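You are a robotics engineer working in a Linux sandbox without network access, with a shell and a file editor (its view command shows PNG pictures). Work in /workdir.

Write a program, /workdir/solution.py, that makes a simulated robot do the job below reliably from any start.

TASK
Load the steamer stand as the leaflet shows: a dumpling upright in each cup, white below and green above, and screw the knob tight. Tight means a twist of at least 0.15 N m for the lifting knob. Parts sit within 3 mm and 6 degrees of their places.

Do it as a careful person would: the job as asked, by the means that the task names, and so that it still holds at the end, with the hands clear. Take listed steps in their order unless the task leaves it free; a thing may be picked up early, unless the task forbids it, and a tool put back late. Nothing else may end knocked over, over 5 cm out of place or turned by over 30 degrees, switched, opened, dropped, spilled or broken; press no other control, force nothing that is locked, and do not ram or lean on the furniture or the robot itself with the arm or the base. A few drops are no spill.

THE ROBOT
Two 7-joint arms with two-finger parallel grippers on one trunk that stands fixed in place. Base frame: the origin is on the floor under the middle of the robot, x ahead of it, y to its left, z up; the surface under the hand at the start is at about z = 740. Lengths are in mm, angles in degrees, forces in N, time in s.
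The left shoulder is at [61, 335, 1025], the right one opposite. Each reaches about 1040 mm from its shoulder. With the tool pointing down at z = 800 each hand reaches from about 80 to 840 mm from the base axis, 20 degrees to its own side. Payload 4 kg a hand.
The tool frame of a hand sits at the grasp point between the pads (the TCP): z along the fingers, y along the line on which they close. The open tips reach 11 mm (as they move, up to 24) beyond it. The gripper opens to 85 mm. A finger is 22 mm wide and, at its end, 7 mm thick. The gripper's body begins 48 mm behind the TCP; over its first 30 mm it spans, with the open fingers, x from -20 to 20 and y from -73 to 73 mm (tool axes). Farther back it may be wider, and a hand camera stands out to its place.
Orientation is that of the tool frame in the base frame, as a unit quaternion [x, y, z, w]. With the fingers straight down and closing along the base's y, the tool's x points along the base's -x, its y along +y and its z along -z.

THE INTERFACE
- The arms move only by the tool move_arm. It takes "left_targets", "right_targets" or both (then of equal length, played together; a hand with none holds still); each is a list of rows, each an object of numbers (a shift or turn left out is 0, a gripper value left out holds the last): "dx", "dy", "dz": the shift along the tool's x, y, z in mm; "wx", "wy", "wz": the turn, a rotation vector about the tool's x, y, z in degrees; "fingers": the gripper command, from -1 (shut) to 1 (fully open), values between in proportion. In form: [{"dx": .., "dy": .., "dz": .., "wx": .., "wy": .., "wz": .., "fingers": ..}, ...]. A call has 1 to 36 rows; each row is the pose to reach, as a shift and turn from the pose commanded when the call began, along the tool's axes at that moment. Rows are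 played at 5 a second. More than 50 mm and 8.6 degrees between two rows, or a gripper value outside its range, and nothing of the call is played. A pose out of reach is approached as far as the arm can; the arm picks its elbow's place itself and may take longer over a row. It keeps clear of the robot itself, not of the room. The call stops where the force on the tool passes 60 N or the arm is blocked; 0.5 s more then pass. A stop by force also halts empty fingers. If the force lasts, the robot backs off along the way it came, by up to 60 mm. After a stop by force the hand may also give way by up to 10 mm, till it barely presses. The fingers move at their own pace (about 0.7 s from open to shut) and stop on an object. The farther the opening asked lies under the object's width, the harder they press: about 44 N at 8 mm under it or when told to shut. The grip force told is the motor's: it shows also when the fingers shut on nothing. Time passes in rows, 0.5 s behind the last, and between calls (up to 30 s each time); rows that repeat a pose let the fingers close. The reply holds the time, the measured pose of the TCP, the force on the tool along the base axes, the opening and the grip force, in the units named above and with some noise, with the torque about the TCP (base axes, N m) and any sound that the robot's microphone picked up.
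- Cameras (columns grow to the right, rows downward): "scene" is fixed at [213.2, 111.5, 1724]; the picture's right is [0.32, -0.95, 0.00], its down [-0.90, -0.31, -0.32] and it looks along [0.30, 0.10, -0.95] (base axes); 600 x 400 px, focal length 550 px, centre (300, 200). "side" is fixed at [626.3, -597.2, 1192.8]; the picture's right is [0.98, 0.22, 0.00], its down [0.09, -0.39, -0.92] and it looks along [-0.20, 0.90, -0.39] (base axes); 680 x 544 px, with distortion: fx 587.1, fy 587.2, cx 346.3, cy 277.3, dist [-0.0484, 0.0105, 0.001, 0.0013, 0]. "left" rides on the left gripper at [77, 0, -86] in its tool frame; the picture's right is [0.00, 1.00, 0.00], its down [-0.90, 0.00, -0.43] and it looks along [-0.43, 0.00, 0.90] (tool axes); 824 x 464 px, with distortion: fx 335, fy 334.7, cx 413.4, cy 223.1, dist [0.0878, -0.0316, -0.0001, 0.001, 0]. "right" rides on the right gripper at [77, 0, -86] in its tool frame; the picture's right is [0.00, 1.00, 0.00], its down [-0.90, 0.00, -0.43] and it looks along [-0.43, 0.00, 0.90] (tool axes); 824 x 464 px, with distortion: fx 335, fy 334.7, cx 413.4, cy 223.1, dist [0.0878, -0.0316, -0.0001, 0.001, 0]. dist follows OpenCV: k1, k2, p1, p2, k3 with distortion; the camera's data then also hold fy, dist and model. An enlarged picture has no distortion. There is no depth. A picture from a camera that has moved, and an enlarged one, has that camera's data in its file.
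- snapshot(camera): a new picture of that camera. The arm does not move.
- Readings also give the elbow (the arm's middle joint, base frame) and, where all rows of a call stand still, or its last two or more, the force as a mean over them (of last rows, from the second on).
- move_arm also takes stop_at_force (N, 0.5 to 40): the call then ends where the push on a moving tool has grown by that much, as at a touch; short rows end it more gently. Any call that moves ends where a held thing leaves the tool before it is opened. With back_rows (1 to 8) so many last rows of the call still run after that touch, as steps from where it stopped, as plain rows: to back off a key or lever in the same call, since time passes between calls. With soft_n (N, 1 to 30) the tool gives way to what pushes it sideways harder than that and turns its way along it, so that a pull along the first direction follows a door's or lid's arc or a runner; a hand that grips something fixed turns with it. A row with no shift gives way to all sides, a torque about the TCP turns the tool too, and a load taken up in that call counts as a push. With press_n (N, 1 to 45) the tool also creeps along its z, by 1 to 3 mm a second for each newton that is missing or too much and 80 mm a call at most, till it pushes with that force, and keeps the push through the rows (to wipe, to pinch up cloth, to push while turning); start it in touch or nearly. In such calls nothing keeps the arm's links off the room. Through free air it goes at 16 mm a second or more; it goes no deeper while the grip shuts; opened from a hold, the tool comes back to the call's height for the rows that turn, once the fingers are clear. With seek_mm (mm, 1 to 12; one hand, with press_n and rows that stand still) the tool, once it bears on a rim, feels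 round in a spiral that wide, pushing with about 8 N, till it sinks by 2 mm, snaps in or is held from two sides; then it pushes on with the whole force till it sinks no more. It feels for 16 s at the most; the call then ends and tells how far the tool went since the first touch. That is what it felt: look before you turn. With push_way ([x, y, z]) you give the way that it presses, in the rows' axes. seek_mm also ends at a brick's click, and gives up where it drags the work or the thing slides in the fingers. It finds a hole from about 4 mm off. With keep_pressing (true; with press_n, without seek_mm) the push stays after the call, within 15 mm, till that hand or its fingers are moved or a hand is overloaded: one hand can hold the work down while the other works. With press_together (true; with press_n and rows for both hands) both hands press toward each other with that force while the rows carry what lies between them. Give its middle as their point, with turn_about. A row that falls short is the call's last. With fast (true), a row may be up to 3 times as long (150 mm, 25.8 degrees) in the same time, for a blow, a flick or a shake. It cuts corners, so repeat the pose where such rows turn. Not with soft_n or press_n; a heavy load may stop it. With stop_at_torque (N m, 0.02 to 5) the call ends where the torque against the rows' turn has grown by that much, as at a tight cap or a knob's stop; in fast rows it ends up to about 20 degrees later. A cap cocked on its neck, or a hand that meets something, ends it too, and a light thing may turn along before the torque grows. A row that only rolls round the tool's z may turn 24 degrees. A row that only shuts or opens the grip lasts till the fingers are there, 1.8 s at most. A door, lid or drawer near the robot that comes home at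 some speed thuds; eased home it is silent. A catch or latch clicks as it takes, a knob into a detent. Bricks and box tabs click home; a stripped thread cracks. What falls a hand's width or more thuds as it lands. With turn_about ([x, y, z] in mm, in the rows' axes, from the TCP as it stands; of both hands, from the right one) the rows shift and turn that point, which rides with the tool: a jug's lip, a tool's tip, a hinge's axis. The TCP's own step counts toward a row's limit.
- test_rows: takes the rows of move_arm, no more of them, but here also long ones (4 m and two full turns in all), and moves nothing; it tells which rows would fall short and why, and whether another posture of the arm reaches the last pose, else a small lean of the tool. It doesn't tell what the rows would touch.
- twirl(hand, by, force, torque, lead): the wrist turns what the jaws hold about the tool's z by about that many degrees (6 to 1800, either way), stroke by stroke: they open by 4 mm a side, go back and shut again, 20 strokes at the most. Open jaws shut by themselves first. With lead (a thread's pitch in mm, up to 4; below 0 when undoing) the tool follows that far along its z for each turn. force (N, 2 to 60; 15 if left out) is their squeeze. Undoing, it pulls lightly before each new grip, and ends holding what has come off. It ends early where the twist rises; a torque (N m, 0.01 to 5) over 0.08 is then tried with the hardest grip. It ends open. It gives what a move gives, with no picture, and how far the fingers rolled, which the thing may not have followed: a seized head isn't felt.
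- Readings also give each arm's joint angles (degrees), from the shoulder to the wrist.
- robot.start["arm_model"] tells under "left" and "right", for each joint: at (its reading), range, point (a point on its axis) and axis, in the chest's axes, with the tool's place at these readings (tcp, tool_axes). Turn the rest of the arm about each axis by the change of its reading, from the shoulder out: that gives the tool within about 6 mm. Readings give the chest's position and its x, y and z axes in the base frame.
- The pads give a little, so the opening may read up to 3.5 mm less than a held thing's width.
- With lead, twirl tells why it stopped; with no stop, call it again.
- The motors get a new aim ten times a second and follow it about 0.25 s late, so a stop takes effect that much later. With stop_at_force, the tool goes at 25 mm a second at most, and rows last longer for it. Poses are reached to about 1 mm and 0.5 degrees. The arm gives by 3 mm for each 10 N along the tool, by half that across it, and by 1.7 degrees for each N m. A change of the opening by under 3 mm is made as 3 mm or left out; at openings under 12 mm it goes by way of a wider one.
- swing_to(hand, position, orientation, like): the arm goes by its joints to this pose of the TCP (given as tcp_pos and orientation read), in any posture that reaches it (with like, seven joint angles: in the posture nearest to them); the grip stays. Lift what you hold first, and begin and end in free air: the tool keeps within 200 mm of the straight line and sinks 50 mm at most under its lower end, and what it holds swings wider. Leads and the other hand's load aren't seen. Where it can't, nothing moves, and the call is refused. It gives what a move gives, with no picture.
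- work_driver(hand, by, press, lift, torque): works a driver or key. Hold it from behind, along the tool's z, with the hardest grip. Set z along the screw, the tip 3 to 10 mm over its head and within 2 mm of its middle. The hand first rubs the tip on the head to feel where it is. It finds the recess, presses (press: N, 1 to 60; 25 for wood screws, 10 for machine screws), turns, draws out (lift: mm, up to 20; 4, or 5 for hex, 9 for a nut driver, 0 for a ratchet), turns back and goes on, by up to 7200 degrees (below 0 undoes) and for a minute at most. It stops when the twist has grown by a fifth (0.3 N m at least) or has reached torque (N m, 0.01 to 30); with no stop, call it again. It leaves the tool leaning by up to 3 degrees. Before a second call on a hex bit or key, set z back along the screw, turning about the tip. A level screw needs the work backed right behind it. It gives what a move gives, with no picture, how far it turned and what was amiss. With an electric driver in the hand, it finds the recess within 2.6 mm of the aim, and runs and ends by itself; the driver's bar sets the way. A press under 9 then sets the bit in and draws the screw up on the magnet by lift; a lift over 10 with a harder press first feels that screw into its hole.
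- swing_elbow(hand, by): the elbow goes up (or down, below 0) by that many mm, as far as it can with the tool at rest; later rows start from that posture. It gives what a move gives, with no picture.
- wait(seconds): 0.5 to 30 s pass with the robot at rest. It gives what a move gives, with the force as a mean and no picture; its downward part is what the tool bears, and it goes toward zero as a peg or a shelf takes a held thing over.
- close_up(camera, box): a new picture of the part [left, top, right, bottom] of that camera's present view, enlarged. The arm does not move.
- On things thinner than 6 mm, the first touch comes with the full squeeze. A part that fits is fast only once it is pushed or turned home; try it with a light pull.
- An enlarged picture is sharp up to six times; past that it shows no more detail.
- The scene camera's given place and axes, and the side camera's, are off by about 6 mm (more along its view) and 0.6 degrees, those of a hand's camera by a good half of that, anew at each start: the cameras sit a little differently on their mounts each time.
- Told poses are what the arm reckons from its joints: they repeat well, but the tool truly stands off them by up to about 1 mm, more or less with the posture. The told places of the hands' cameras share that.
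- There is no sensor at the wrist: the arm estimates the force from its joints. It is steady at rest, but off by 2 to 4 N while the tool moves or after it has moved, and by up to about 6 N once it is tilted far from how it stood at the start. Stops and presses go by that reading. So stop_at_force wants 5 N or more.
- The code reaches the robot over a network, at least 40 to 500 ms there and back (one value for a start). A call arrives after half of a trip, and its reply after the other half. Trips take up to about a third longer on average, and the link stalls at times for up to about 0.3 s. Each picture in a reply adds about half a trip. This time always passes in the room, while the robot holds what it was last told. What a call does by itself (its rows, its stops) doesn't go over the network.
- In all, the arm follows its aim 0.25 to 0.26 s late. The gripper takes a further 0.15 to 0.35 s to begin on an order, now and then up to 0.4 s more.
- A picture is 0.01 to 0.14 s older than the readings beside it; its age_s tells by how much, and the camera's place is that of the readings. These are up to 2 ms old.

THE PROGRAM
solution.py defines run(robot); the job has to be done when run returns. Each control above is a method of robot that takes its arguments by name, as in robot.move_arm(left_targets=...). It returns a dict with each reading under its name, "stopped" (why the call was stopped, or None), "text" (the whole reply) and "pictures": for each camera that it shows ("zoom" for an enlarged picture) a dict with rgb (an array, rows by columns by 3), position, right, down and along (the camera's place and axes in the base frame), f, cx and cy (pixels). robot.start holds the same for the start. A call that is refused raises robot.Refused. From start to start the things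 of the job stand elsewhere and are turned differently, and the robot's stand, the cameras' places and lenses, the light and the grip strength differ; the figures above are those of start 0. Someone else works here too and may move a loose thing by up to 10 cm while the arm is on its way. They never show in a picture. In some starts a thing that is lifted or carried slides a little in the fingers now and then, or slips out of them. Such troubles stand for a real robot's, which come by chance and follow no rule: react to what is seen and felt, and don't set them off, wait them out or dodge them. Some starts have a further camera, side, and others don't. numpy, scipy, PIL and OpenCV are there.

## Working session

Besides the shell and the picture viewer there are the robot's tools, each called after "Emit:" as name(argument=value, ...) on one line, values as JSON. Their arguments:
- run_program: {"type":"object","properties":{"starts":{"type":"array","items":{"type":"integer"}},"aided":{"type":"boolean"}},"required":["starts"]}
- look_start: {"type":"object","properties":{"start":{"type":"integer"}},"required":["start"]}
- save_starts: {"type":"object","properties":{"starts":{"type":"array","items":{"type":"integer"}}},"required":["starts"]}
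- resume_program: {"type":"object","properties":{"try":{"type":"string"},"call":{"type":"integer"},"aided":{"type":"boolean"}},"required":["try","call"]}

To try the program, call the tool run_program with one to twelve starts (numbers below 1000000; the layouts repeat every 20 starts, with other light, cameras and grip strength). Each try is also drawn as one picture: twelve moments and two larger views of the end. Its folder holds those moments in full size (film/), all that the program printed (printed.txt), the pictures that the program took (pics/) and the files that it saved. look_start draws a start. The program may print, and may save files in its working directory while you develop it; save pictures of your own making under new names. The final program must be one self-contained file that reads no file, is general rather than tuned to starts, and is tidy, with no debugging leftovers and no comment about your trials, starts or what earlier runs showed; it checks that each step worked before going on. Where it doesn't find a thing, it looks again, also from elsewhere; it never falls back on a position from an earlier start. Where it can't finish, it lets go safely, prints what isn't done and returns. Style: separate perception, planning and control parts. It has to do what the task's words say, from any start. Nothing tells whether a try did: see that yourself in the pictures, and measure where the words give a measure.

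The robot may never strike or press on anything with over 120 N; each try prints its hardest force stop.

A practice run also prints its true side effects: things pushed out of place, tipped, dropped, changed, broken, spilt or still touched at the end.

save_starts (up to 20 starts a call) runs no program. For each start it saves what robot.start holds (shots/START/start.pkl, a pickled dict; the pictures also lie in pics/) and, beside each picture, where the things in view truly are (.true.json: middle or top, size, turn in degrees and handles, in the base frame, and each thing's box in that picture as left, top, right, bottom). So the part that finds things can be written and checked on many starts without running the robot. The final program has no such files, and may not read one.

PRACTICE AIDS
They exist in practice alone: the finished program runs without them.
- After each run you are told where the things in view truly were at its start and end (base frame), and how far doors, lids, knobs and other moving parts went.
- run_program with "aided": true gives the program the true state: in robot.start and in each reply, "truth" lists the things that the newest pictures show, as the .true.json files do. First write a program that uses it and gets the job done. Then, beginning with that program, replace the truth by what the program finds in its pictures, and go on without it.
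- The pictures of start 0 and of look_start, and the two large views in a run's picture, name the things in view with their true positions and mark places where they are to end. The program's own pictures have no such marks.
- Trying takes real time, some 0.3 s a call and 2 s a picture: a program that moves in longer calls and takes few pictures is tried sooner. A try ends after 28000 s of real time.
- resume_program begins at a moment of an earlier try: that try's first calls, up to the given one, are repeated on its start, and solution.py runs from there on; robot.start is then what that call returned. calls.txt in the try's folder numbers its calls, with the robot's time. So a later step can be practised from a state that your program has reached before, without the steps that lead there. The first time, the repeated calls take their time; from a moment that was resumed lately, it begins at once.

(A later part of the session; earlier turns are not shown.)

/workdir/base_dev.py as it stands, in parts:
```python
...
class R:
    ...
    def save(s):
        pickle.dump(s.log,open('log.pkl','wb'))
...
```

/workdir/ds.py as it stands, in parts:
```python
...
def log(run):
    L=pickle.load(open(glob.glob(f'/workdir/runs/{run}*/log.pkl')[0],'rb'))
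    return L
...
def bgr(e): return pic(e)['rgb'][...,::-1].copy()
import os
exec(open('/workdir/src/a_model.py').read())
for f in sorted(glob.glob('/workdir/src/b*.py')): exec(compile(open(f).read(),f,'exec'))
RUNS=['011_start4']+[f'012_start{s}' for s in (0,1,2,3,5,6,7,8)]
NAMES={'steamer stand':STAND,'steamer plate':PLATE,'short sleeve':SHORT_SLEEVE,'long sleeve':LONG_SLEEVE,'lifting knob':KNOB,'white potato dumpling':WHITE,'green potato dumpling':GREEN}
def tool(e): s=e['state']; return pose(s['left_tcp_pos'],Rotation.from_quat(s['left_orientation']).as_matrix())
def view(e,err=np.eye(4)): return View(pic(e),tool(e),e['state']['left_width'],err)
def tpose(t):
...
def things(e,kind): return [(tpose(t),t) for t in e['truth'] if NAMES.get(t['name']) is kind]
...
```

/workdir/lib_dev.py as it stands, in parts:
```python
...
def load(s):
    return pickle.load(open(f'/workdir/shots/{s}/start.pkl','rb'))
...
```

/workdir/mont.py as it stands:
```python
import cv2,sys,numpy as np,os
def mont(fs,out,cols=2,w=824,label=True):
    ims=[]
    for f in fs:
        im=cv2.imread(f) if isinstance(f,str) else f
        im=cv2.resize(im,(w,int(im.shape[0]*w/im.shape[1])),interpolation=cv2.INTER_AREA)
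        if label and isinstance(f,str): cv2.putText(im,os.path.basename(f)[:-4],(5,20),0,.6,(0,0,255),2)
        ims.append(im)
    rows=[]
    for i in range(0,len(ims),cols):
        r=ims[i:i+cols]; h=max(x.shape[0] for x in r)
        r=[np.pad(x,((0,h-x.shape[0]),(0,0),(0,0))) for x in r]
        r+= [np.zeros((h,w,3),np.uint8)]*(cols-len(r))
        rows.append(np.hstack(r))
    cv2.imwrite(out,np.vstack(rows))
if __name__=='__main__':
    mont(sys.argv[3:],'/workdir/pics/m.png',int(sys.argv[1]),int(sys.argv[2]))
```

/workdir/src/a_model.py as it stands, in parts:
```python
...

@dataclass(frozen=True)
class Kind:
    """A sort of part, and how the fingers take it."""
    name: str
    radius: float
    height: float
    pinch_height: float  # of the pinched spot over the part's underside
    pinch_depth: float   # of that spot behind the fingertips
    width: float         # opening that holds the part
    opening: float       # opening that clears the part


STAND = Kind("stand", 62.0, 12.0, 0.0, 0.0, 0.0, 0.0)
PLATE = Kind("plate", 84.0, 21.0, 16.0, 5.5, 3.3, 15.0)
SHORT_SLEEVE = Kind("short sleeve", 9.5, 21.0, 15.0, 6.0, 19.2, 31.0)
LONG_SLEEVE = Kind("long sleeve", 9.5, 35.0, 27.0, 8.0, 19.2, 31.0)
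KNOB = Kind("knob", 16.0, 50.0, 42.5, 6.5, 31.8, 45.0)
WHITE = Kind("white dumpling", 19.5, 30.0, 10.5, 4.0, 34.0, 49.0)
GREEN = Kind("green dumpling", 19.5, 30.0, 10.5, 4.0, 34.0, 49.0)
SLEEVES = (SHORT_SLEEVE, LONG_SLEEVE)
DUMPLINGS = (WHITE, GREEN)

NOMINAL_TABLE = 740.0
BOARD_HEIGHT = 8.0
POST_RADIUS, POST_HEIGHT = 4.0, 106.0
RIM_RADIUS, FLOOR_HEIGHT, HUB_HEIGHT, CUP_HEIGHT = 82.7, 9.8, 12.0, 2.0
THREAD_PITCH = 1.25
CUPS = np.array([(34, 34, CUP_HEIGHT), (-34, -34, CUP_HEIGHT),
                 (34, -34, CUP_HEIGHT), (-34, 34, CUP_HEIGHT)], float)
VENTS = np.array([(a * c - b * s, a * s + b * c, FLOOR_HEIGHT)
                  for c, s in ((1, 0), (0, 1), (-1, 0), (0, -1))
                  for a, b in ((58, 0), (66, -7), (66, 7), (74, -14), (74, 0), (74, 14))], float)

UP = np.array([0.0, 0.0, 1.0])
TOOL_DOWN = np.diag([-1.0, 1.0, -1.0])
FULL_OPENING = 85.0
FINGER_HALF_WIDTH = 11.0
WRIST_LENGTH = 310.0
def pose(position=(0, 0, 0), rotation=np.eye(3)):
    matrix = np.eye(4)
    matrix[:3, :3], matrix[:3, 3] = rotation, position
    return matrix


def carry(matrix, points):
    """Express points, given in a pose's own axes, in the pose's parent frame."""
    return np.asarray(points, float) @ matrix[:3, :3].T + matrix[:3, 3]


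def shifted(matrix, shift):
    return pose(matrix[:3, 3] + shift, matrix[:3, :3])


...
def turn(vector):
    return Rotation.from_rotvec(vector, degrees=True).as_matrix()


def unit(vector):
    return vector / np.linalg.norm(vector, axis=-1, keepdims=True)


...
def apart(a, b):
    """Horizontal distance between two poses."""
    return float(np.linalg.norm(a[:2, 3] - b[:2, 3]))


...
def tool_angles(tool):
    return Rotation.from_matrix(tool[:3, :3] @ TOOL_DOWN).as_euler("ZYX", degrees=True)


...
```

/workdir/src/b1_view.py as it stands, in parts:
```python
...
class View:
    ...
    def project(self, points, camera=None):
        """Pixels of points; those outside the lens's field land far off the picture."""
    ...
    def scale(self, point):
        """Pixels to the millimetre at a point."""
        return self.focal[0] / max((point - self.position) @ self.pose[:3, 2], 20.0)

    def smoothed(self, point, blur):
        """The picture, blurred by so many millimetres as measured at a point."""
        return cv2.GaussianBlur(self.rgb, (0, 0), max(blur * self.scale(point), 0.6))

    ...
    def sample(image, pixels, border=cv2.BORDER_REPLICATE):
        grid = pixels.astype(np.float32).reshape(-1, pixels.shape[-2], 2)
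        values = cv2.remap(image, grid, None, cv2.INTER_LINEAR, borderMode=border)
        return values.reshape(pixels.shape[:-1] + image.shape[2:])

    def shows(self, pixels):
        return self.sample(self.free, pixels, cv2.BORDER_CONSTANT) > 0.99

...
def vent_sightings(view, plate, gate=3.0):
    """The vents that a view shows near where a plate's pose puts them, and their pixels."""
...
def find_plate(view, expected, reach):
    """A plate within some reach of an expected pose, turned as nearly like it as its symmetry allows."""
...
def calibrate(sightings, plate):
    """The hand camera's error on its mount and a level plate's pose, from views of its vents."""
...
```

View /workdir/pics/m.png

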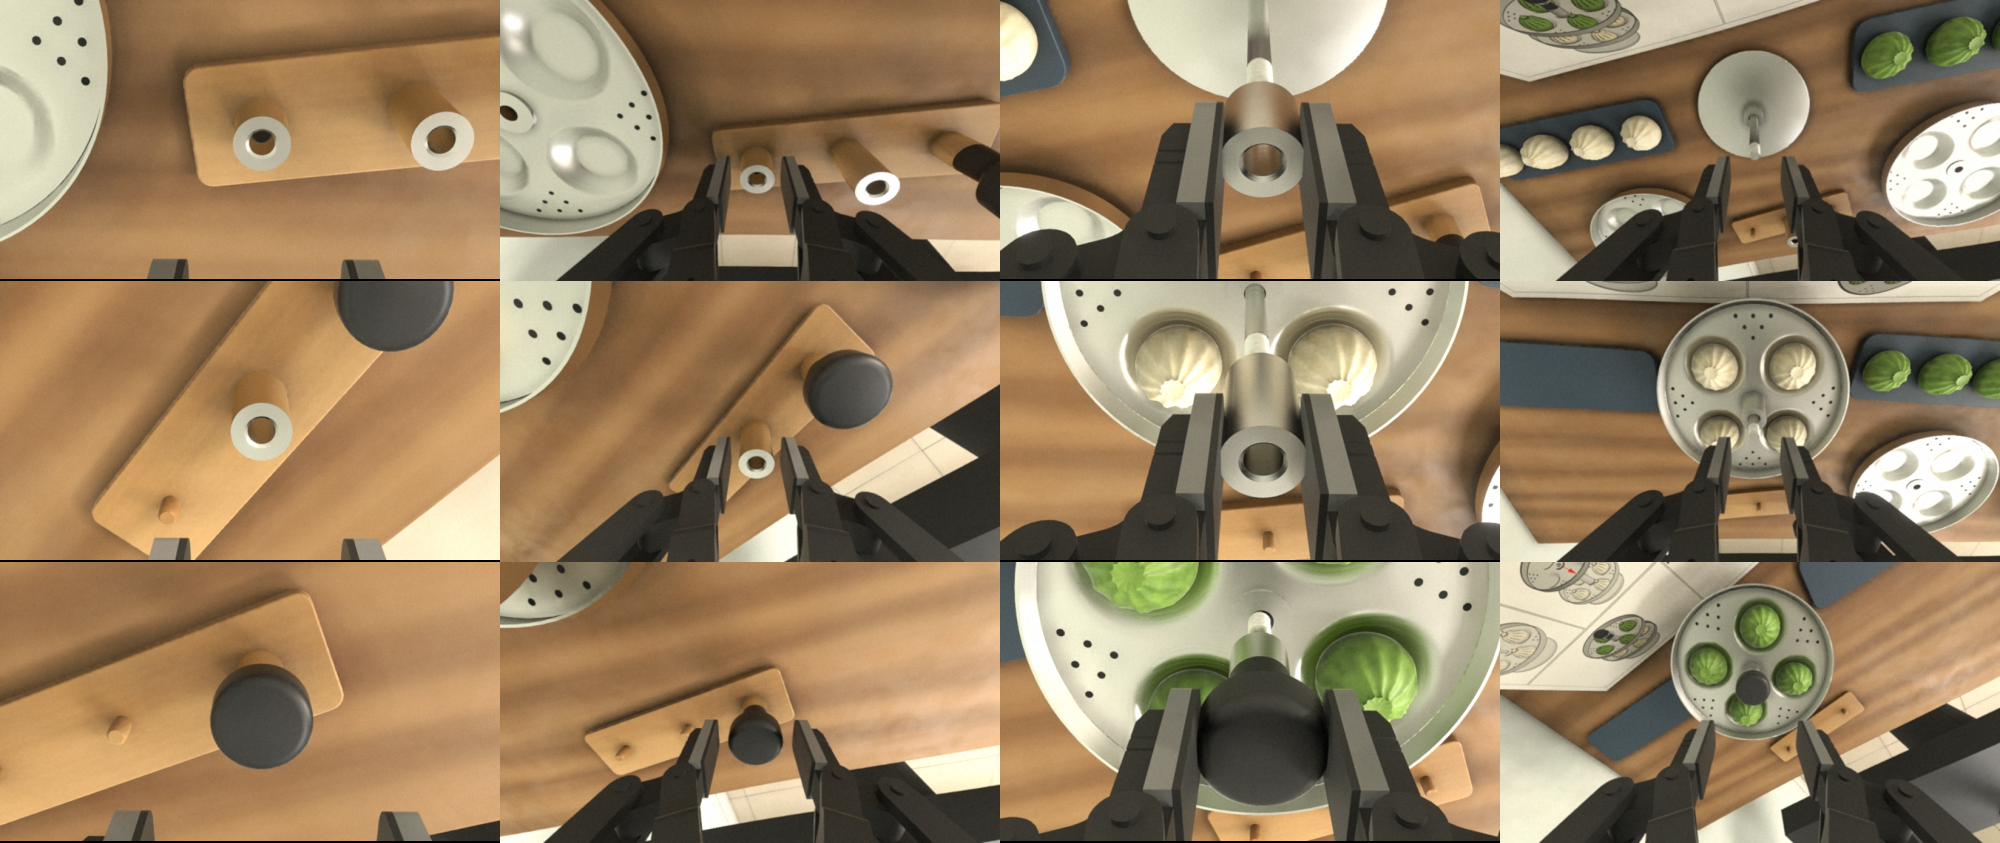

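```bash
cd /workdir; python3 - <<'E'
s=open('/workdir/src/a_model.py').read()
old=s[s.index('@dataclass(frozen=True)\nclass Kind'):s.index('SLEEVES = (')]
new='''@dataclass(frozen=True)
class Shape:
    """A round part: convex bodies as (height, radius) profiles, and sharp rings on its end faces."""
    bodies: tuple
    rings: tuple = ()


@dataclass(frozen=True)
class Kind:
    """A sort of part, and how the fingers take it."""
    name: str
    shape: Shape
    radius: float
    height: float
    pinch_height: float  # of the pinched spot over the part's underside
    pinch_depth: float   # of that spot behind the fingertips
    width: float         # opening that holds the part
    opening: float       # opening that clears the part


def tube(height):
    return Shape((((0, 9.5), (height, 9.5)),), ((height, 9.5), (height, 5.6), (0, 9.5), (0, 5.6)))


DISC = Shape((((12, 62),),))
DISH = Shape((((9, 83), (21, 84)),))
MUSHROOM = Shape((((0, 9), (15.5, 9), (29.5, 7.8)), ((29.5, 7.8), (36.5, 16), (47, 16), (49, 15), (50, 13))))
PURSE = Shape((((0, 13), (3, 16.8), (6.5, 18.5), (10.5, 19.1), (14, 18.6), (17, 17.3), (21, 14), (25, 9.3), (30, 4.8)),))

STAND = Kind("stand", DISC, 62.0, 12.0, 0.0, 0.0, 0.0, 0.0)
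PLATE = Kind("plate", DISH, 84.0, 21.0, 16.0, 5.5, 3.3, 15.0)
SHORT_SLEEVE = Kind("short sleeve", tube(21), 9.5, 21.0, 15.0, 6.0, 19.2, 31.0)
LONG_SLEEVE = Kind("long sleeve", tube(35), 9.5, 35.0, 27.0, 8.0, 19.2, 31.0)
KNOB = Kind("knob", MUSHROOM, 16.0, 50.0, 42.5, 6.5, 31.8, 45.0)
WHITE = Kind("white dumpling", PURSE, 19.5, 30.0, 10.5, 4.0, 34.2, 49.0)
GREEN = Kind("green dumpling", PURSE, 19.5, 30.0, 10.5, 4.0, 34.2, 49.0)
'''
s=s.replace(old,new)
open('/workdir/src/a_model.py','w').write(s)
E
cat > src/b2_outline.py <<'E'


# ----- Round parts, by their outlines ----------------------------------------

def circle(height, radius, count=72):
    angles = np.linspace(0, 2 * np.pi, count, endpoint=False)
    return np.stack([radius * np.cos(angles), radius * np.sin(angles), np.full(count, float(height))], -1)


def edge_field(image, blur):
    """Edge strength from 0 to 1, as a vector at twice the edge normal's angle."""
    gx, gy = (cv2.Sobel(image, cv2.CV_32F, dx, 1 - dx) / 8.0 for dx in (1, 0))
    field = np.stack([(gx * gx - gy * gy).sum(2), 2 * (gx * gy).sum(2)], -1)
    size = np.linalg.norm(field, axis=2) + 1e-9
    contrast = np.sqrt(size) * 1.5 * math.hypot(blur, 1.0) / (image.mean(2) + 25.0)
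    return field * (contrast / (contrast + 0.08) / size)[..., None]


def doubled(normals):
    x, y = normals[..., 0], normals[..., 1]
    return np.stack([x * x - y * y, 2 * x * y], -1)


class Outline:
    """The edges that a view should show of a part: points in the part's axes, normals in the picture."""

    def __init__(self, view, kind, where):
        self.view, self.scale = view, view.scale(carry(where, kind.height / 2 * UP))
        spacing = max(kind.radius / 25.0, 0.9) * self.scale
        clouds = [np.vstack([circle(*ring) for ring in body]) for body in kind.shape.bodies]
        pixels = [view.project(carry(where, cloud)).astype(np.float32) for cloud in clouds]
        corners = [cv2.convexHull(spots, returnPoints=False)[:, 0] for spots in pixels]
        loops = [(cloud[hull], [spots[other] for spots, other in zip(pixels, corners) if other is not hull])
                 for cloud, hull in zip(clouds, corners)]
        eye = carry(np.linalg.inv(where), view.position)[2]
        loops += [(circle(height, radius), []) for height, radius in kind.shape.rings
                  if (eye > height + 20.0 if height else eye < -20.0)]
        points, normals = [], []
        for loop, covers in loops:
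            loop = np.vstack([loop, loop[:1]])
            run = np.r_[0, np.linalg.norm(np.diff(view.project(carry(where, loop)), axis=0), axis=1).cumsum()]
            stops = np.linspace(0, run[-1], int(np.clip(run[-1] / spacing, 8, 200)), endpoint=False)
            loop = np.stack([np.interp(stops, run, values) for values in loop.T], -1)
            spots = view.project(carry(where, loop))
            along = unit(np.roll(spots, -1, 0) - np.roll(spots, 1, 0) + 1e-9)
            bare = [all(cv2.pointPolygonTest(cover, tuple(spot), False) < 0 for cover in covers) for spot in spots]
            points.append(loop[bare])
            normals.append(along[bare, ::-1] * (1, -1))
        self.points, self.normals = np.vstack(points), np.vstack(normals)

    def scores(self, field, where, shifts):
        """Sums of the edge evidence and of the points in sight, for each shift of the part."""
        pixels = self.view.project(carry(where, self.points) + shifts[:, None])
        shown = self.view.shows(pixels)
        evidence = (self.view.sample(field, pixels) * doubled(self.normals)).sum(2)
        return (evidence * shown).sum(1), shown.sum(1)

    def edges(self, image, where, reach):
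        """The pixels of the picture's edges next to the points, and how clear each is."""
        offsets = np.linspace(-reach, reach, 25) * self.scale
        pixels = self.view.project(carry(where, self.points))
        lines = pixels[:, None] + offsets[:, None] * self.normals[:, None]
        colours = self.view.sample(image, lines)
        slope = np.linalg.norm(np.gradient(colours, axis=1), axis=2) / (offsets[1] - offsets[0]) * self.scale
        crest = (slope[:, 1:-1] >= slope[:, :-2]) & (slope[:, 1:-1] > slope[:, 2:])
        nearness = np.exp(-2.0 * np.linspace(-1, 1, 25)[1:-1] ** 2)
        best = np.argmax(slope[:, 1:-1] * crest * nearness, axis=1) + 1
        before, top, after = (slope[np.arange(len(best)), best + step] for step in (-1, 0, 1))
        fine = np.clip((before - after) / np.minimum(2 * (before - 2 * top + after), -1e-6), -0.5, 0.5)
        contrast = top / (colours.mean((1, 2)) + 25.0)
        clearness = contrast / (contrast + 0.15) * crest.any(1) * self.view.shows(lines).all(1)
        return pixels + np.interp(best + fine, np.arange(25), offsets)[:, None] * self.normals, clearness


@dataclass
class Fit:
    """A part's pose as found in pictures, and the share of its outline that they bear out."""
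    pose: np.ndarray
    support: float


def search_outline(views, kind, where, shifts):
    """The best of some shifts of a pose, by the edges that the views show."""
    evidence, count, full = 0.0, 0.0, 0.0
    for view in views:
        outline = Outline(view, kind, where)
        field = edge_field(view.smoothed(where[:3, 3], 0.5), 0.5 * outline.scale)
        sums = outline.scores(field, where, shifts)
        evidence, count, full = evidence + sums[0], count + sums[1], full + len(outline.points)
    return shifted(where, shifts[np.argmax(evidence / (count + 0.25 * full))])


def fit_outline(views, kind, where, slides, swings=(), pivot=None):
    """Refine a pose by shifts along some directions and turns about some axes through a pivot."""
    ways = np.array([np.r_[way, 0, 0, 0] for way in slides] + [np.r_[0, 0, 0, way] for way in swings], float)
    pivot = carry(where, kind.height / 2 * UP) if pivot is None else pivot
    start, change = where, np.zeros(len(ways))
    images = [view.smoothed(pivot, 0.25) for view in views]

    def moved(change):
        step = change @ ways
        return pose(pivot + step[:3], turn(step[3:])) @ pose(-pivot) @ start

    for reach in (2.5, 1.6, 1.2):
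        outlines = [Outline(view, kind, where) for view in views]
        found = [outline.edges(image, where, reach) for outline, image in zip(outlines, images)]
        clearness = np.concatenate([clear for _, clear in found])

        def gaps(change):
            where = moved(change)
            return np.concatenate([((outline.view.project(carry(where, outline.points)) - pixels)
                                    * outline.normals).sum(1) / outline.scale
                                   for outline, (pixels, _) in zip(outlines, found)])

        change = least_squares(lambda change: np.r_[clearness * gaps(change), 0.03 * change], change,
                               loss="cauchy", f_scale=0.08 * reach, max_nfev=15).x
        where = moved(change)
    in_sight = max(np.count_nonzero(clearness), 0.3 * len(clearness))
    return Fit(where, float((clearness * np.exp(-(gaps(change) / 0.7) ** 2)).sum() / in_sight))


def grid(directions, reach, step=1.0):
    """Shifts that fill a ball of some reach, along given directions."""
    steps = np.arange(-math.floor(reach / step), math.floor(reach / step) + 1) * step
    shifts = np.stack(np.meshgrid(*[steps] * len(directions)), -1).reshape(-1, len(directions)) @ np.array(directions)
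    return shifts[np.linalg.norm(shifts, axis=1) <= reach]
E
cat >> ds.py <<'E'
def mount(r,L=None):
    f=f'/workdir/cache/{r}.npy'
    if os.path.exists(f): return np.load(f)
    L=L or log(r); E=[e for e in L if e['tag']=='calib']
    tp=min(things(E[0],PLATE),key=lambda p:p[0][1,3])[0]
    S=[(v,*vent_sightings(v,find_plate(v,tp,20))) for v in map(view,E)]
    err=calibrate(S,tp)[0]; os.makedirs('/workdir/cache',exist_ok=True); np.save(f,err); return err
KINDS={k.name:k for k in NAMES.values()}
def draw(v,kind,where,im=None,col=(0,0,255)):
    im=np.ascontiguousarray(v.rgb[...,::-1]).astype(np.uint8) if im is None else im
    o=Outline(v,kind,where)
    for p in v.project(carry(where,o.points)): cv2.circle(im,tuple(int(round(c*16)) for c in p),14,col,-1,cv2.LINE_AA,4)
    return im
def crop(v,im,where,kind,half=35):
    c=v.project(carry(where,kind.height/2*UP)); h=half*v.scale(where[:3,3])
    M=np.array([[h/160,0,c[0]-h],[0,h/160,c[1]-h]]); return cv2.warpAffine(im,M,(320,320),flags=cv2.WARP_INVERSE_MAP|cv2.INTER_LINEAR)
XY=np.eye(3)[:2]; XYZ=np.eye(3)
E
cat > t3.py <<'E'
from ds import *
import sys,collections
rng=np.random.default_rng(0)
R=collections.defaultdict(list)
for r in RUNS:
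    L=log(r); err=mount(r,L)
    for e in L:
        tag,_,name=e['tag'].partition(' ')
        if tag not in ('hoverzoom','open','hover') or name=='plate': continue
        kind=KINDS[name]; T=tool(e); v=view(e,err)
        tp=min(things(e,kind),key=lambda p:apart(p[0],T))[0]
        if apart(tp,T)>30: continue
        g=shifted(tp,np.r_[rng.uniform(-4,4,2),0])
        g=search_outline([v],kind,g,grid(XY,8))
        f=fit_outline([v],kind,g,XY); f3=fit_outline([v],kind,f.pose,XYZ)
        R[name,tag].append(np.r_[(f.pose-tp)[:3,3]@T[:3,:3],f.support,(f3.pose-tp)[2,3],f3.support])
for k,a in sorted(R.items()):
    a=np.array(a); print(k,len(a),'mean',np.round(a.mean(0),2),'sd',np.round(a.std(0),2),'max',np.round(np.abs(a[:,:2]).max(),1),'minsup',a[:,3].min().round(2))
E
time python3 t3.py
```

```text
('green dumpling', 'hover') 28 mean [0.5  0.14 0.02 0.56 8.17 0.79] sd [0.49 1.14 0.05 0.02 0.5  0.02] max 2.1 minsup 0.53
('green dumpling', 'hoverzoom') 28 mean [0.27 0.52 0.01 0.56 8.12 0.82] sd [0.49 1.1  0.03 0.01 0.43 0.01] max 2.2 minsup 0.53
('green dumpling', 'open') 28 mean [ 0.85 -0.1   0.03  0.58  3.57  0.71] sd [0.61 0.75 0.08 0.03 0.38 0.02] max 1.8 minsup 0.51
('knob', 'hover') 7 mean [ 0.26 -0.08  0.    0.62 -3.12  0.69] sd [0.47 0.56 0.   0.02 0.24 0.02] max 0.9 minsup 0.59
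('knob', 'hoverzoom') 7 mean [-0.09  0.07 -0.    0.76 -1.92  0.83] sd [0.48 0.49 0.   0.03 0.32 0.01] max 1.1 minsup 0.7
('knob', 'open') 7 mean [ 0.59 -0.15 -0.    0.6  -1.82  0.71] sd [0.91 0.48 0.   0.07 0.35 0.1 ] max 1.5 minsup 0.5
('long sleeve', 'hover') 7 mean [-0.26  0.04  0.    0.51  8.67  0.61] sd [0.56 0.47 0.   0.03 0.83 0.04] max 1.1 minsup 0.46
('long sleeve', 'hoverzoom') 7 mean [-0.25  0.17  0.    0.47  9.57  0.69] sd [0.6  0.58 0.   0.02 0.48 0.03] max 1.0 minsup 0.44
('long sleeve', 'open') 7 mean [-0.17  0.09  0.01  0.54  4.62  0.71] sd [0.72 0.36 0.02 0.03 0.5  0.02] max 1.3 minsup 0.5
('short sleeve', 'hover') 10 mean [-0.59  0.1   0.    0.53  9.88  0.62] sd [0.51 0.64 0.09 0.03 0.65 0.04] max 1.4 minsup 0.47
('short sleeve', 'hoverzoom') 10 mean [-0.56  0.1   0.01  0.48 10.16  0.7 ] sd [0.53 0.75 0.1  0.02 0.43 0.04] max 1.4 minsup 0.44
('short sleeve', 'open') 10 mean [-0.16  0.34 -0.02  0.55  4.44  0.73] sd [0.5  0.55 0.04 0.03 0.57 0.03] max 1.4 minsup 0.52
('white dumpling', 'hover') 41 mean [ 0.89 -0.28 -0.01  0.57  7.08  0.83] sd [0.6  0.88 0.06 0.03 3.04 0.05] max 2.4 minsup 0.5
('white dumpling', 'hoverzoom') 41 mean [ 0.63 -0.06 -0.01  0.57  6.77  0.83] sd [0.56 1.02 0.05 0.02 4.11 0.08] max 2.2 minsup 0.54
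('white dumpling', 'open') 41 mean [ 0.88  0.04 -0.01  0.57  3.62  0.72] sd [1.06 0.88 0.09 0.03 1.24 0.07] max 2.5 minsup 0.5
real	0m30.631s
user	0m30.283s
sys	0m0.787s
```

```bash
cd /workdir; cat > t4.py <<'E'
from ds import *
import sys,collections,dataclasses
D=collections.defaultdict(list)
for r in RUNS:
    L=log(r); err=mount(r,L)
    for i,e in enumerate(L):
        tag,_,name=e['tag'].partition(' ')
        if tag!='hoverzoom' or name=='plate': continue
        kind=KINDS[name]; T=tool(e)
        if not L[i+1]['tag'].startswith('open') or tool(L[i+1])[2,3]>830: continue
        tp=min(things(e,kind),key=lambda p:apart(p[0],T))[0]
        if r=='012_start0' and 'dumpling' in name and len(D['dumpling'])>9: continue
        vs=[view(e,err),view(L[i+1],err)]
        D[name.split()[-1] if name!='long sleeve' else 'long'].append((vs,tp))
pickle.dump({k:v[::(3 if k=='dumpling' else 1)] for k,v in D.items()},open('cache/D.pkl','wb'))
E
python3 t4.py; cat > t5.py <<'E'
from ds import *
import dataclasses
D=pickle.load(open('cache/D.pkl','rb'))
def learn(name,kind,hs,rs,make):
    rs=np.array(rs,float); hs=np.array(hs,float)
    for it in range(5):
        k=dataclasses.replace(kind,shape=make(hs,rs)); A=np.zeros((len(rs),)*2); b=np.zeros(len(rs)); sup=[]
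        for vs,tp in D[name]:
            f=fit_outline(vs,k,tp,XY); sup.append(f.support); w=f.pose; J=[];g=[];W=[]
            for v in vs:
                o=Outline(v,k,w); px,c=o.edges(v.smoothed(w[:3,3],.25),w,1.5)
                pr=lambda P:(v.project(carry(w,P))*o.normals).sum(1)/o.scale
                p0=pr(o.points); gap=(px*o.normals).sum(1)/o.scale-p0
                rad=unit(o.points*[1,1,0]); dr=pr(o.points+rad*.1)-p0; r0=np.hypot(*o.points[:,:2].T)
                B=np.stack([np.interp(o.points[:,2],hs,np.eye(len(hs))[j]) for j in range(len(hs))],1) if name in('dumpling','knob') else np.stack([r0>7.5,r0<7.5],1)
                J.append(np.c_[(pr(o.points+[.1,0,0])-p0)*10,(pr(o.points+[0,.1,0])-p0)*10,B*dr[:,None]*10]); g.append(gap); W.append(c**2/(1+(gap/.4)**2))
            J=np.vstack(J); g=np.concatenate(g); W=np.concatenate(W); H=J.T@(J*W[:,None]); h=J.T@(W*g)
            S=H[2:,:2]@np.linalg.inv(H[:2,:2]); A+=H[2:,2:]-S@H[:2,2:]; b+=h[2:]-S@h[:2]
        rs+=np.linalg.solve(A+np.eye(len(rs))*5,b)
        print(name,np.round(np.mean(sup),3),np.round(rs,2))
    print(np.round(np.diag(A)))
learn('dumpling',WHITE,[0,3,6,9,12,15,18,21,25,30],[13,17,19,19.8,19.8,18.8,17,14,9.3,4.8],lambda h,r:Shape((tuple(zip(h,r)),)))
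for n,k,H in (('sleeve',SHORT_SLEEVE,21),('long',LONG_SLEEVE,35)):
    learn(n,k,[0,1],[9.9,5.8],lambda h,r:Shape((((0,r[0]),(H,r[0])),),((H,r[0]),(H,r[1]))))
learn('knob',KNOB,[0,15.5,29.5,36.5,42,47,49,50],[9,9,7.8,16,16,16,15,13],lambda h,r:Shape((tuple(zip(h[:3],r[:3])),tuple(zip(h[2:],r[2:])))))
E
time python3 t5.py
```

```text
dumpling 0.741 [13.   17.1  19.28 19.82 19.78 18.68 17.07 14.14  9.34  4.87]
dumpling 0.756 [13.   17.22 19.4  19.86 19.74 18.57 17.07 14.25  9.39  4.95]
dumpling 0.757 [13.   17.31 19.45 19.9  19.7  18.51 17.05 14.36  9.4   5.01]
dumpling 0.759 [13.   17.39 19.51 19.95 19.66 18.46 17.01 14.43  9.41  5.08]
dumpling 0.759 [13.   17.46 19.57 19.99 19.61 18.4  16.97 14.46  9.42  5.14]
[  0.   8. 484. 652. 665. 219. 165.  88.   1.   1.]
sleeve 0.667 [9.98 5.56]
sleeve 0.681 [10.    5.45]
sleeve 0.683 [10.01  5.4 ]
sleeve 0.683 [10.01  5.37]
sleeve 0.683 [10.01  5.35]
[1480.  323.]
long 0.657 [9.96 5.56]
long 0.673 [9.99 5.49]
long 0.672 [9.99 5.45]
long 0.672 [10.    5.44]
long 0.671 [10.    5.44]
[1185.  308.]
knob 0.646 [ 8.98  8.84  7.8  15.88 15.99 15.84 14.64 13.  ]
knob 0.705 [ 8.96  8.72  7.8  15.86 15.97 15.78 14.31 13.  ]
knob 0.728 [ 8.96  8.61  7.8  15.87 15.96 15.76 14.19 13.  ]
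knob 0.729 [ 8.97  8.51  7.8  15.87 15.96 15.75 14.12 13.  ]
knob 0.732 [ 8.97  8.45  7.8  15.88 15.96 15.74 14.09 13.  ]
[ 79.   7.   0. 236.  91. 387.  63.   0.]
real	0m9.127s
user	0m8.224s
sys	0m0.670s
```

```bash
cd /workdir; python3 - <<'E'
s=open('/workdir/src/a_model.py').read()
s=s.replace("Shape((((0, 9.5), (height, 9.5)),), ((height, 9.5), (height, 5.6), (0, 9.5), (0, 5.6)))","Shape((((0, 10), (height, 10)),), ((height, 10), (height, 5.4), (0, 10), (0, 5.4)))")
s=s.replace("(((0, 9), (15.5, 9), (29.5, 7.8)), ((29.5, 7.8), (36.5, 16), (47, 16), (49, 15), (50, 13)))","(((0, 9), (15.5, 8.7), (29.5, 7.8)),\n                  ((29.5, 7.8), (36.5, 15.9), (47, 15.8), (49, 14.1), (50, 13)))")
s=s.replace("(((0, 13), (3, 16.8), (6.5, 18.5), (10.5, 19.1), (14, 18.6), (17, 17.3), (21, 14), (25, 9.3), (30, 4.8)),)","(((0, 13), (3, 17.4), (6, 19.5), (9, 20), (12, 19.6), (15, 18.5), (18, 17), (21, 14.4),\n                (25, 9.4), (30, 5)),)")
s=s.replace("tube(21), 9.5","tube(21), 10.0").replace("tube(35), 9.5","tube(35), 10.0").replace("PURSE, 19.5","PURSE, 20.0")
open('/workdir/src/a_model.py','w').write(s)
E
python3 t3.py; cat > t6.py <<'E'
from ds import *
import sys,collections
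from mont import mont
rng=np.random.default_rng(0)
R=collections.defaultdict(list); ims=[]
for r in RUNS:
    L=log(r); err=mount(r,L)
    for e in L:
        tag,_,name=e['tag'].partition(' ')
        if tag not in ('lifted','carried') or name=='plate': continue
        kind=KINDS[name]; T=tool(e); v=view(e,err)
        tp,t=min(things(e,kind),key=lambda p:np.linalg.norm(p[0][:3,3]-T[:3,3]))
        if np.linalg.norm(tp[:3,3]-T[:3,3])>70 or e['state']['left_grasp_force']<.25: continue
        x,y,z=T[:3,:3].T
        g=shifted(tp,rng.uniform(-4,4)*x+rng.uniform(-4,4)*z)
        g=search_outline([v],kind,g,grid([x,z],9))
        f0=fit_outline([v],kind,g,[x,y,z]); f=fit_outline([v],kind,f0.pose,[x,y,z],[y])
        R[name,tag].append(np.r_[(f0.pose-tp)[:3,3]@T[:3,:3],f0.support,(f.pose-tp)[:3,3]@T[:3,:3],math.degrees(f.pose[:3,2]@x-UP@x),f.support])
        if 'dump' not in name and r in RUNS[1:5] and tag=='carried': ims.append(crop(v,draw(v,kind,f.pose),f.pose,kind))
for k,a in sorted(R.items()):
    a=np.array(a); print(k,len(a),'\n  mean',np.round(a.mean(0),2),'sd',np.round(a.std(0),2),'max',np.round(np.abs(a[:,[0,4]]).max(0),1),'minsup',a[:,3].min().round(2))
mont(ims,'pics/m.png',5,320)
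E
python3 t6.py
```

```text
('green dumpling', 'hover') 28 mean [-0.22 -0.08  0.01  0.78  0.44  0.79] sd [0.49 0.61 0.02 0.02 0.55 0.02] max 1.3 minsup 0.74
('green dumpling', 'hoverzoom') 28 mean [-0.43  0.12  0.    0.83  0.01  0.83] sd [0.49 0.61 0.01 0.01 0.41 0.01] max 1.5 minsup 0.81
('green dumpling', 'open') 28 mean [-0.15 -0.07  0.01  0.73 -0.14  0.73] sd [0.5  0.61 0.02 0.02 0.39 0.02] max 1.3 minsup 0.69
('knob', 'hover') 7 mean [ 0.04 -0.12 -0.    0.68 -1.49  0.69] sd [0.45 0.48 0.   0.02 0.29 0.02] max 0.9 minsup 0.64
('knob', 'hoverzoom') 7 mean [-0.29  0.04 -0.    0.83 -0.36  0.83] sd [0.46 0.44 0.   0.01 0.34 0.01] max 1.3 minsup 0.81
('knob', 'open') 7 mean [-0.14 -0.15 -0.    0.71 -0.21  0.71] sd [0.53 0.48 0.   0.1  0.37 0.1 ] max 1.3 minsup 0.51
('long sleeve', 'hover') 7 mean [-0.01  0.16  0.01  0.62  0.52  0.62] sd [0.38 0.42 0.02 0.05 0.7  0.04] max 0.9 minsup 0.53
('long sleeve', 'hoverzoom') 7 mean [-0.22  0.37  0.01  0.72  0.56  0.72] sd [0.41 0.44 0.01 0.04 0.42 0.04] max 1.1 minsup 0.65
('long sleeve', 'open') 7 mean [0.08 0.01 0.01 0.75 0.1  0.75] sd [0.56 0.42 0.01 0.02 0.37 0.02] max 0.8 minsup 0.72
('short sleeve', 'hover') 10 mean [-0.14  0.13  0.01  0.63  0.49  0.63] sd [0.42 0.46 0.04 0.04 0.48 0.04] max 1.0 minsup 0.54
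('short sleeve', 'hoverzoom') 10 mean [-0.37  0.36  0.01  0.71  0.66  0.72] sd [0.44 0.46 0.07 0.03 0.34 0.03] max 1.2 minsup 0.66
('short sleeve', 'open') 10 mean [-0.01  0.12 -0.    0.76  0.18  0.77] sd [0.42 0.45 0.01 0.03 0.28 0.03] max 1.0 minsup 0.74
('white dumpling', 'hover') 41 mean [ 0.13 -0.09  0.    0.82  0.19  0.82] sd [0.57 0.62 0.03 0.06 0.92 0.06] max 1.5 minsup 0.6
('white dumpling', 'hoverzoom') 41 mean [-0.12  0.07  0.01  0.84 -0.13  0.85] sd [0.57 0.66 0.04 0.08 0.46 0.08] max 1.5 minsup 0.56
('white dumpling', 'open') 41 mean [0.27 0.06 0.   0.73 0.09 0.73] sd [0.61 0.73 0.05 0.07 0.5  0.07] max 2.0 minsup 0.51
('green dumpling', 'carried') 28 
  mean [-1.69  0.11  2.61  0.62 -6.42  0.07  5.38 13.78  0.7 ] sd [0.87 0.81 1.04 0.03 1.24 0.62 0.78 4.46 0.04] max [ 4.4 11.4] minsup 0.54
('green dumpling', 'lifted') 28 
  mean [-1.78  0.11  2.52  0.61 -6.42  0.17  5.29 13.45  0.69] sd [0.74 0.77 1.15 0.04 1.07 0.65 0.74 3.71 0.04] max [3.9 9.3] minsup 0.54
('knob', 'carried') 7 
  mean [-0.05  0.14  0.17  0.79  0.08  0.14  0.21 -0.27  0.79] sd [0.28 0.66 0.4  0.01 0.29 0.66 0.4  0.11 0.01] max [0.6 0.5] minsup 0.77
('knob', 'lifted') 7 
  mean [ 0.17 -0.18 -0.95  0.81  0.23 -0.18 -0.93 -0.12  0.81] sd [0.58 0.71 0.52 0.03 0.56 0.71 0.52 0.13 0.03] max [0.8 0.8] minsup 0.77
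('long sleeve', 'carried') 7 
  mean [-0.13 -0.16 -0.38  0.8  -0.16 -0.16 -0.41  0.11  0.8 ] sd [0.52 0.61 0.45 0.06 0.56 0.62 0.46 0.23 0.06] max [0.9 1. ] minsup 0.69
('long sleeve', 'lifted') 7 
  mean [ 0.2  -0.18 -0.05  0.77  0.15 -0.18 -0.13  0.21  0.77] sd [0.54 0.59 0.5  0.05 0.54 0.59 0.43 0.1  0.05] max [1.2 1.1] minsup 0.7
('short sleeve', 'carried') 9 
  mean [ 0.24 -0.09 -0.34  0.81  0.16 -0.09 -0.31  0.22  0.81] sd [0.54 0.53 0.38 0.03 0.48 0.53 0.37 0.21 0.03] max [1.2 0.8] minsup 0.77
('short sleeve', 'lifted') 9 
  mean [ 0.08  0.   -0.04  0.8   0.02  0.   -0.05  0.26  0.8 ] sd [0.49 0.48 0.33 0.05 0.45 0.48 0.32 0.19 0.05] max [1.  0.8] minsup 0.73
('white dumpling', 'carried') 32 
  mean [-1.77  0.11  2.64  0.57 -5.69  0.19  4.65 12.04  0.63] sd [1.98 0.68 3.37 0.04 2.71 0.64 3.49 5.12 0.04] max [7.1 8.7] minsup 0.46
('white dumpling', 'lifted') 32 
  mean [-1.74 -0.09  3.    0.62 -5.68  0.02  5.12 11.69  0.7 ] sd [1.63 0.62 3.09 0.05 2.09 0.52 2.85 6.14 0.06] max [7.2 8.5] minsup 0.48
```

View /workdir/pics/m.png

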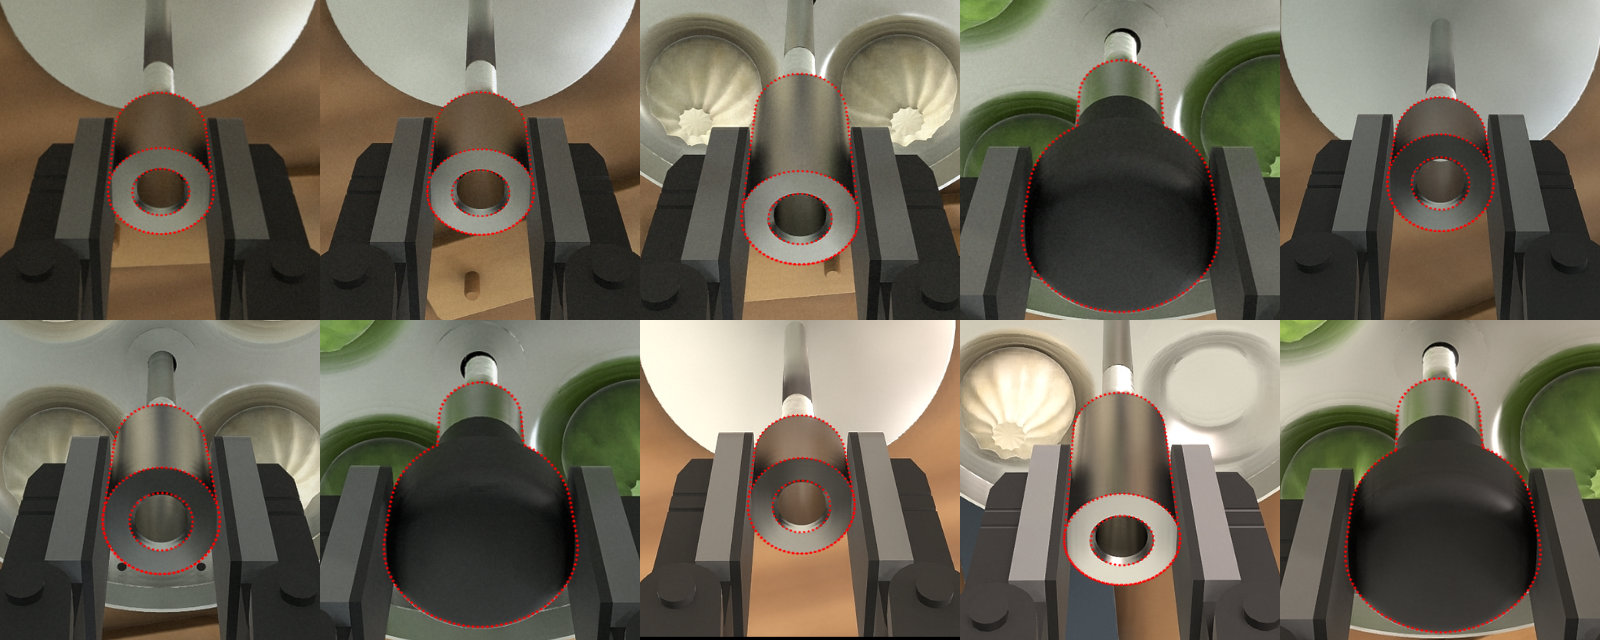

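```bash
cd /workdir; cat > t7.py <<'E'
from ds import *
from mont import mont
prof=np.array(PURSE.bodies[0],float)
ims=[]
def surf(rs,n=180):
    # profile by radius on upper side
    up=prof[3:][::-1]; hs=np.interp(rs,np.r_[0,up[:,1]],np.r_[30,up[:,0]])
    return np.stack([circle(h,r,n) for h,r in zip(hs,rs)])
rs=np.arange(0,19,.25)
for r in RUNS[1:8:2]:
    L=log(r); err=mount(r,L)
    E=[e for e in L if e['tag'].startswith('hoverzoom') and 'dump' in e['tag']]
    for e in (E[0],E[-1]):
        kind=KINDS[e['tag'].partition(' ')[2]]; T=tool(e); v=view(e,err)
        tp=min(things(e,kind),key=lambda p:apart(p[0],T))[0]
        f=fit_outline([v],kind,tp,XY)
        im=v.sample(v.rgb,v.project(carry(f.pose,surf(rs))))
        g=np.log(im.mean(2)+10); F=np.abs(np.fft.rfft(g,axis=1))/180
        print(r,np.round(F[16:60,8:18].mean(0)*1000), np.round(F[::6,12]*1000))
        ims.append(cv2.resize(im[...,::-1].astype(np.uint8),(540,228)))
    e=[e for e in L if e['tag'].startswith('carried') and 'dump' in e['tag']][0]; ims.append(cv2.resize(bgr(e),(540,304)))
mont(ims,'pics/m.png',3,540)
E
python3 t7.py
```

```text
012_start0 [ 5.  3.  7. 21.  8. 20.  5.  3.  2.  2.] [  0.   1.   1.   4.  13.   7.   4.   4.   3.   8.  15.  51. 105.]
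012_start0 [ 9. 15. 17. 19.  9.  9. 11.  8.  5.  5.] [ 0.  1.  3.  2.  7. 10.  9.  6.  7. 11. 14. 17. 19.]
012_start2 [ 5.  6.  7. 15. 12. 16.  6.  3.  3.  3.] [ 0.  2.  2.  1. 19.  8.  4.  6. 11. 14. 12. 45. 93.]
012_start2 [ 6.  7.  7. 29.  8. 26.  8.  6.  4.  2.] [ 0.  2.  1.  3.  4.  1.  5.  6.  7.  9.  9. 17. 39.]
012_start5 [ 6.  4.  4. 15.  8. 16.  5.  2.  3.  2.] [ 0.  5.  6.  3. 16. 10.  1.  0.  3.  7. 11. 67. 95.]
012_start5 [ 4.  4. 14. 19.  6. 16. 11.  4.  2.  2.] [ 0.  2.  1.  3.  7.  4.  4.  7.  5.  6.  6. 56. 94.]
012_start7 [ 3.  2.  5. 13.  5. 10.  4.  2.  1.  1.] [ 0.  1.  1.  4.  5.  2.  2.  2.  1.  7. 11. 32. 78.]
012_start7 [ 6.  7.  8. 27.  6. 24.  7.  6.  4.  3.] [ 0.  1.  3.  1.  2.  2.  2.  4.  5. 10.  9. 16. 31.]
```

View /workdir/pics/m.png

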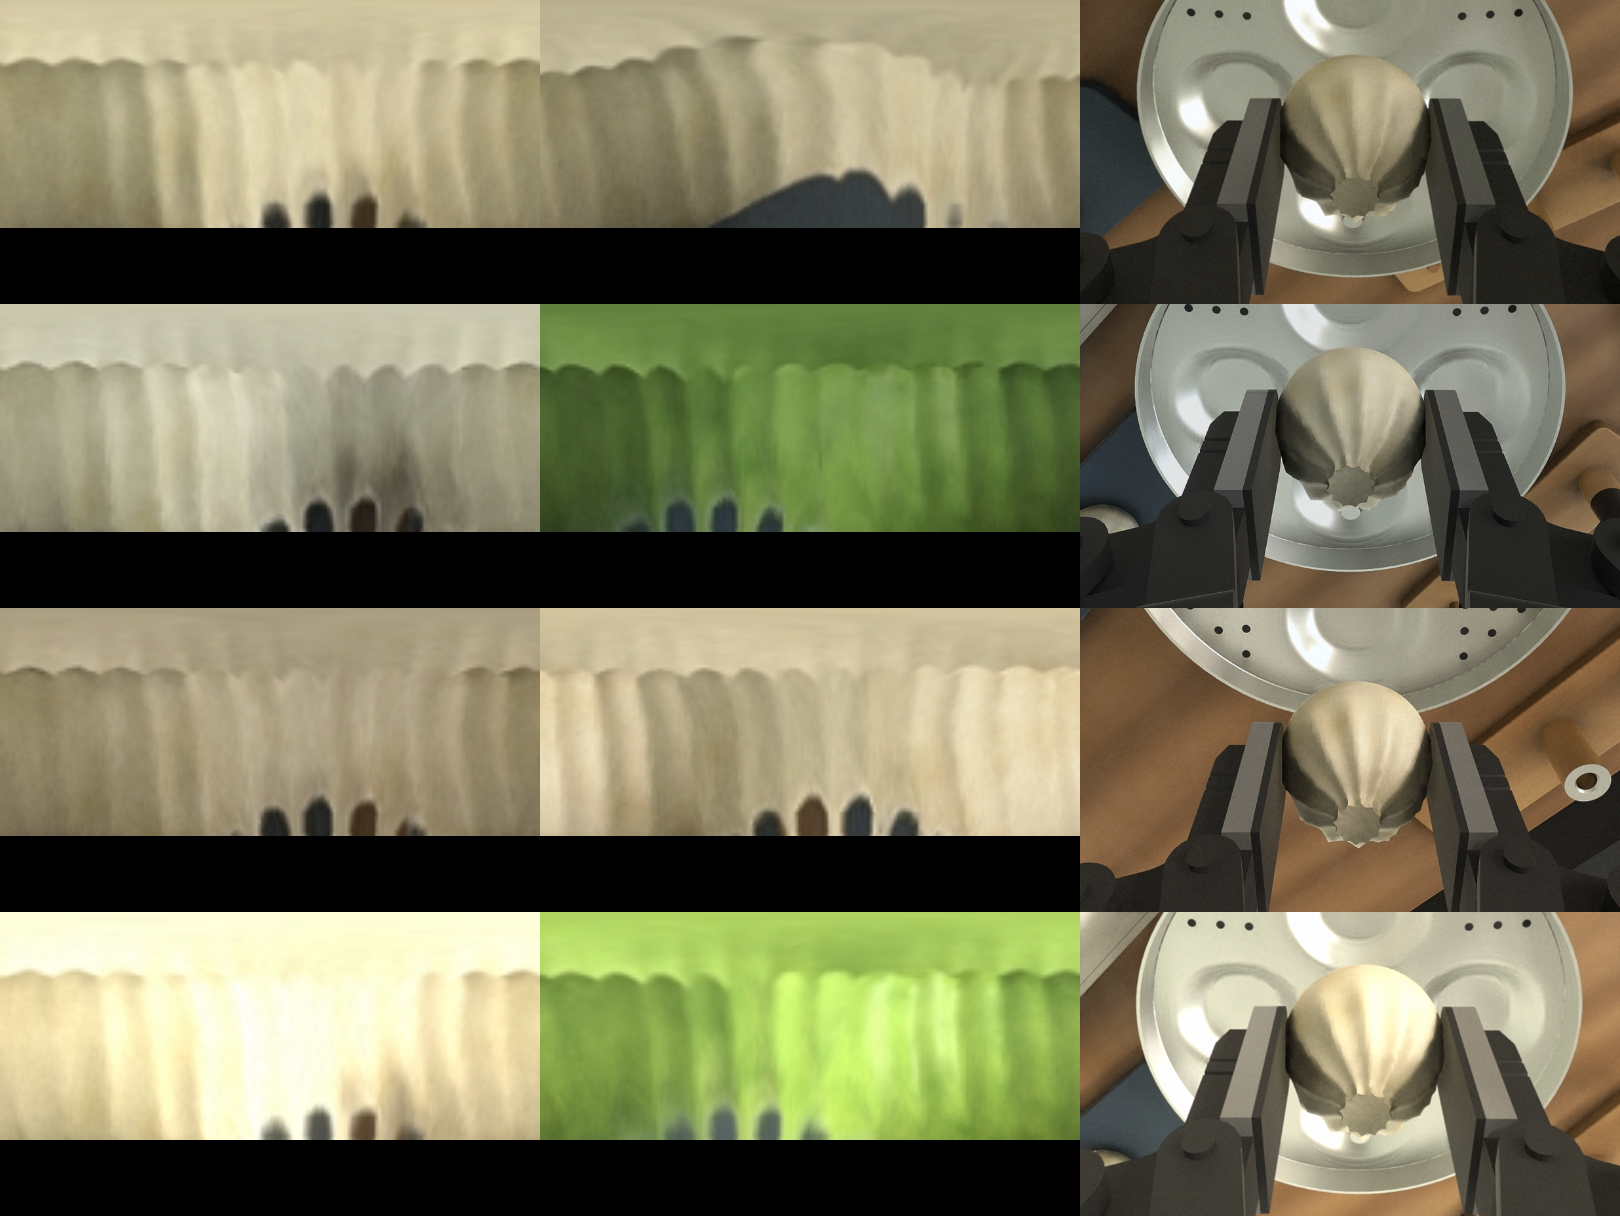

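```bash
cd /workdir; cat > t8.py <<'E'
from ds import *
R=[]
for r in RUNS:
    L=log(r); err=mount(r,L)
    for i,e in enumerate(L[:-1]):
        tag,_,name=e['tag'].partition(' ')
        if tag!='open' or 'dump' not in name or L[i+1]['state']['left_grasp_force']<1 : continue
        kind=KINDS[name]; T=tool(e); v=view(e,err)
        tp=min(things(e,kind),key=lambda p:apart(p[0],T))[0]
        f=fit_outline([v,view(L[i-1],err)],kind,tp,XY)
        T2=tool(L[i+1]); v2=view(L[i+1],err); w=L[i+1]['state']['left_width']
        if abs(tool_angles(T)[1])>3: continue
        h=np.linalg.inv(T)@f.pose; h[1,3]=0
        P=pose((T2@h)[:3,3],T2[:3,:3]@TOOL_DOWN)
        def W(c): return P@pose([c[3]*0,c[4],0])@np.diag([1+c[0]/40,1+c[1]/40,1+c[2]/30,1])
        c=np.array([0,-4,0,0,0.]); im=v2.smoothed(P[:3,3],.25)
        for reach in (2.5,2,1.2):
            o=Outline(v2,kind,W(c)); px,cl=o.edges(im,W(c),reach)
            s=least_squares(lambda c:np.r_[cl*((v2.project(carry(W(c),o.points))-px)*o.normals).sum(1)/o.scale,.01*c],c,loss='cauchy',f_scale=.1); c=s.x
        R.append(np.r_[w,c])
R=np.array(R); print(len(R),np.median(R,0).round(2),R.std(0).round(2)); print(R[::5].round(2))
E
python3 t8.py
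```

```text
53 [34.8   0.46 -3.53 -1.48  0.   -0.01] [0.41 0.68 0.49 1.17 0.   0.45]
[[35.2  -0.25 -3.43  0.04  0.    0.37]
 [35.2  -0.61 -3.91  0.46  0.   -0.07]
 [34.7  -0.48 -2.8   1.08  0.    0.05]
 [35.2   0.02 -3.65 -1.33  0.    0.11]
 [34.9   0.01 -3.63 -1.33  0.   -0.05]
 [34.4   0.94 -3.57 -1.68  0.   -0.16]
 [34.8   1.51 -3.74 -3.71  0.   -0.41]
 [34.4   0.46 -3.2  -1.32  0.    0.47]
 [34.7  -0.24 -4.   -1.49  0.    0.68]
 [34.4  -0.24 -3.97  0.76  0.    0.14]
 [34.7  -0.02 -3.01 -0.09  0.    0.81]]
```

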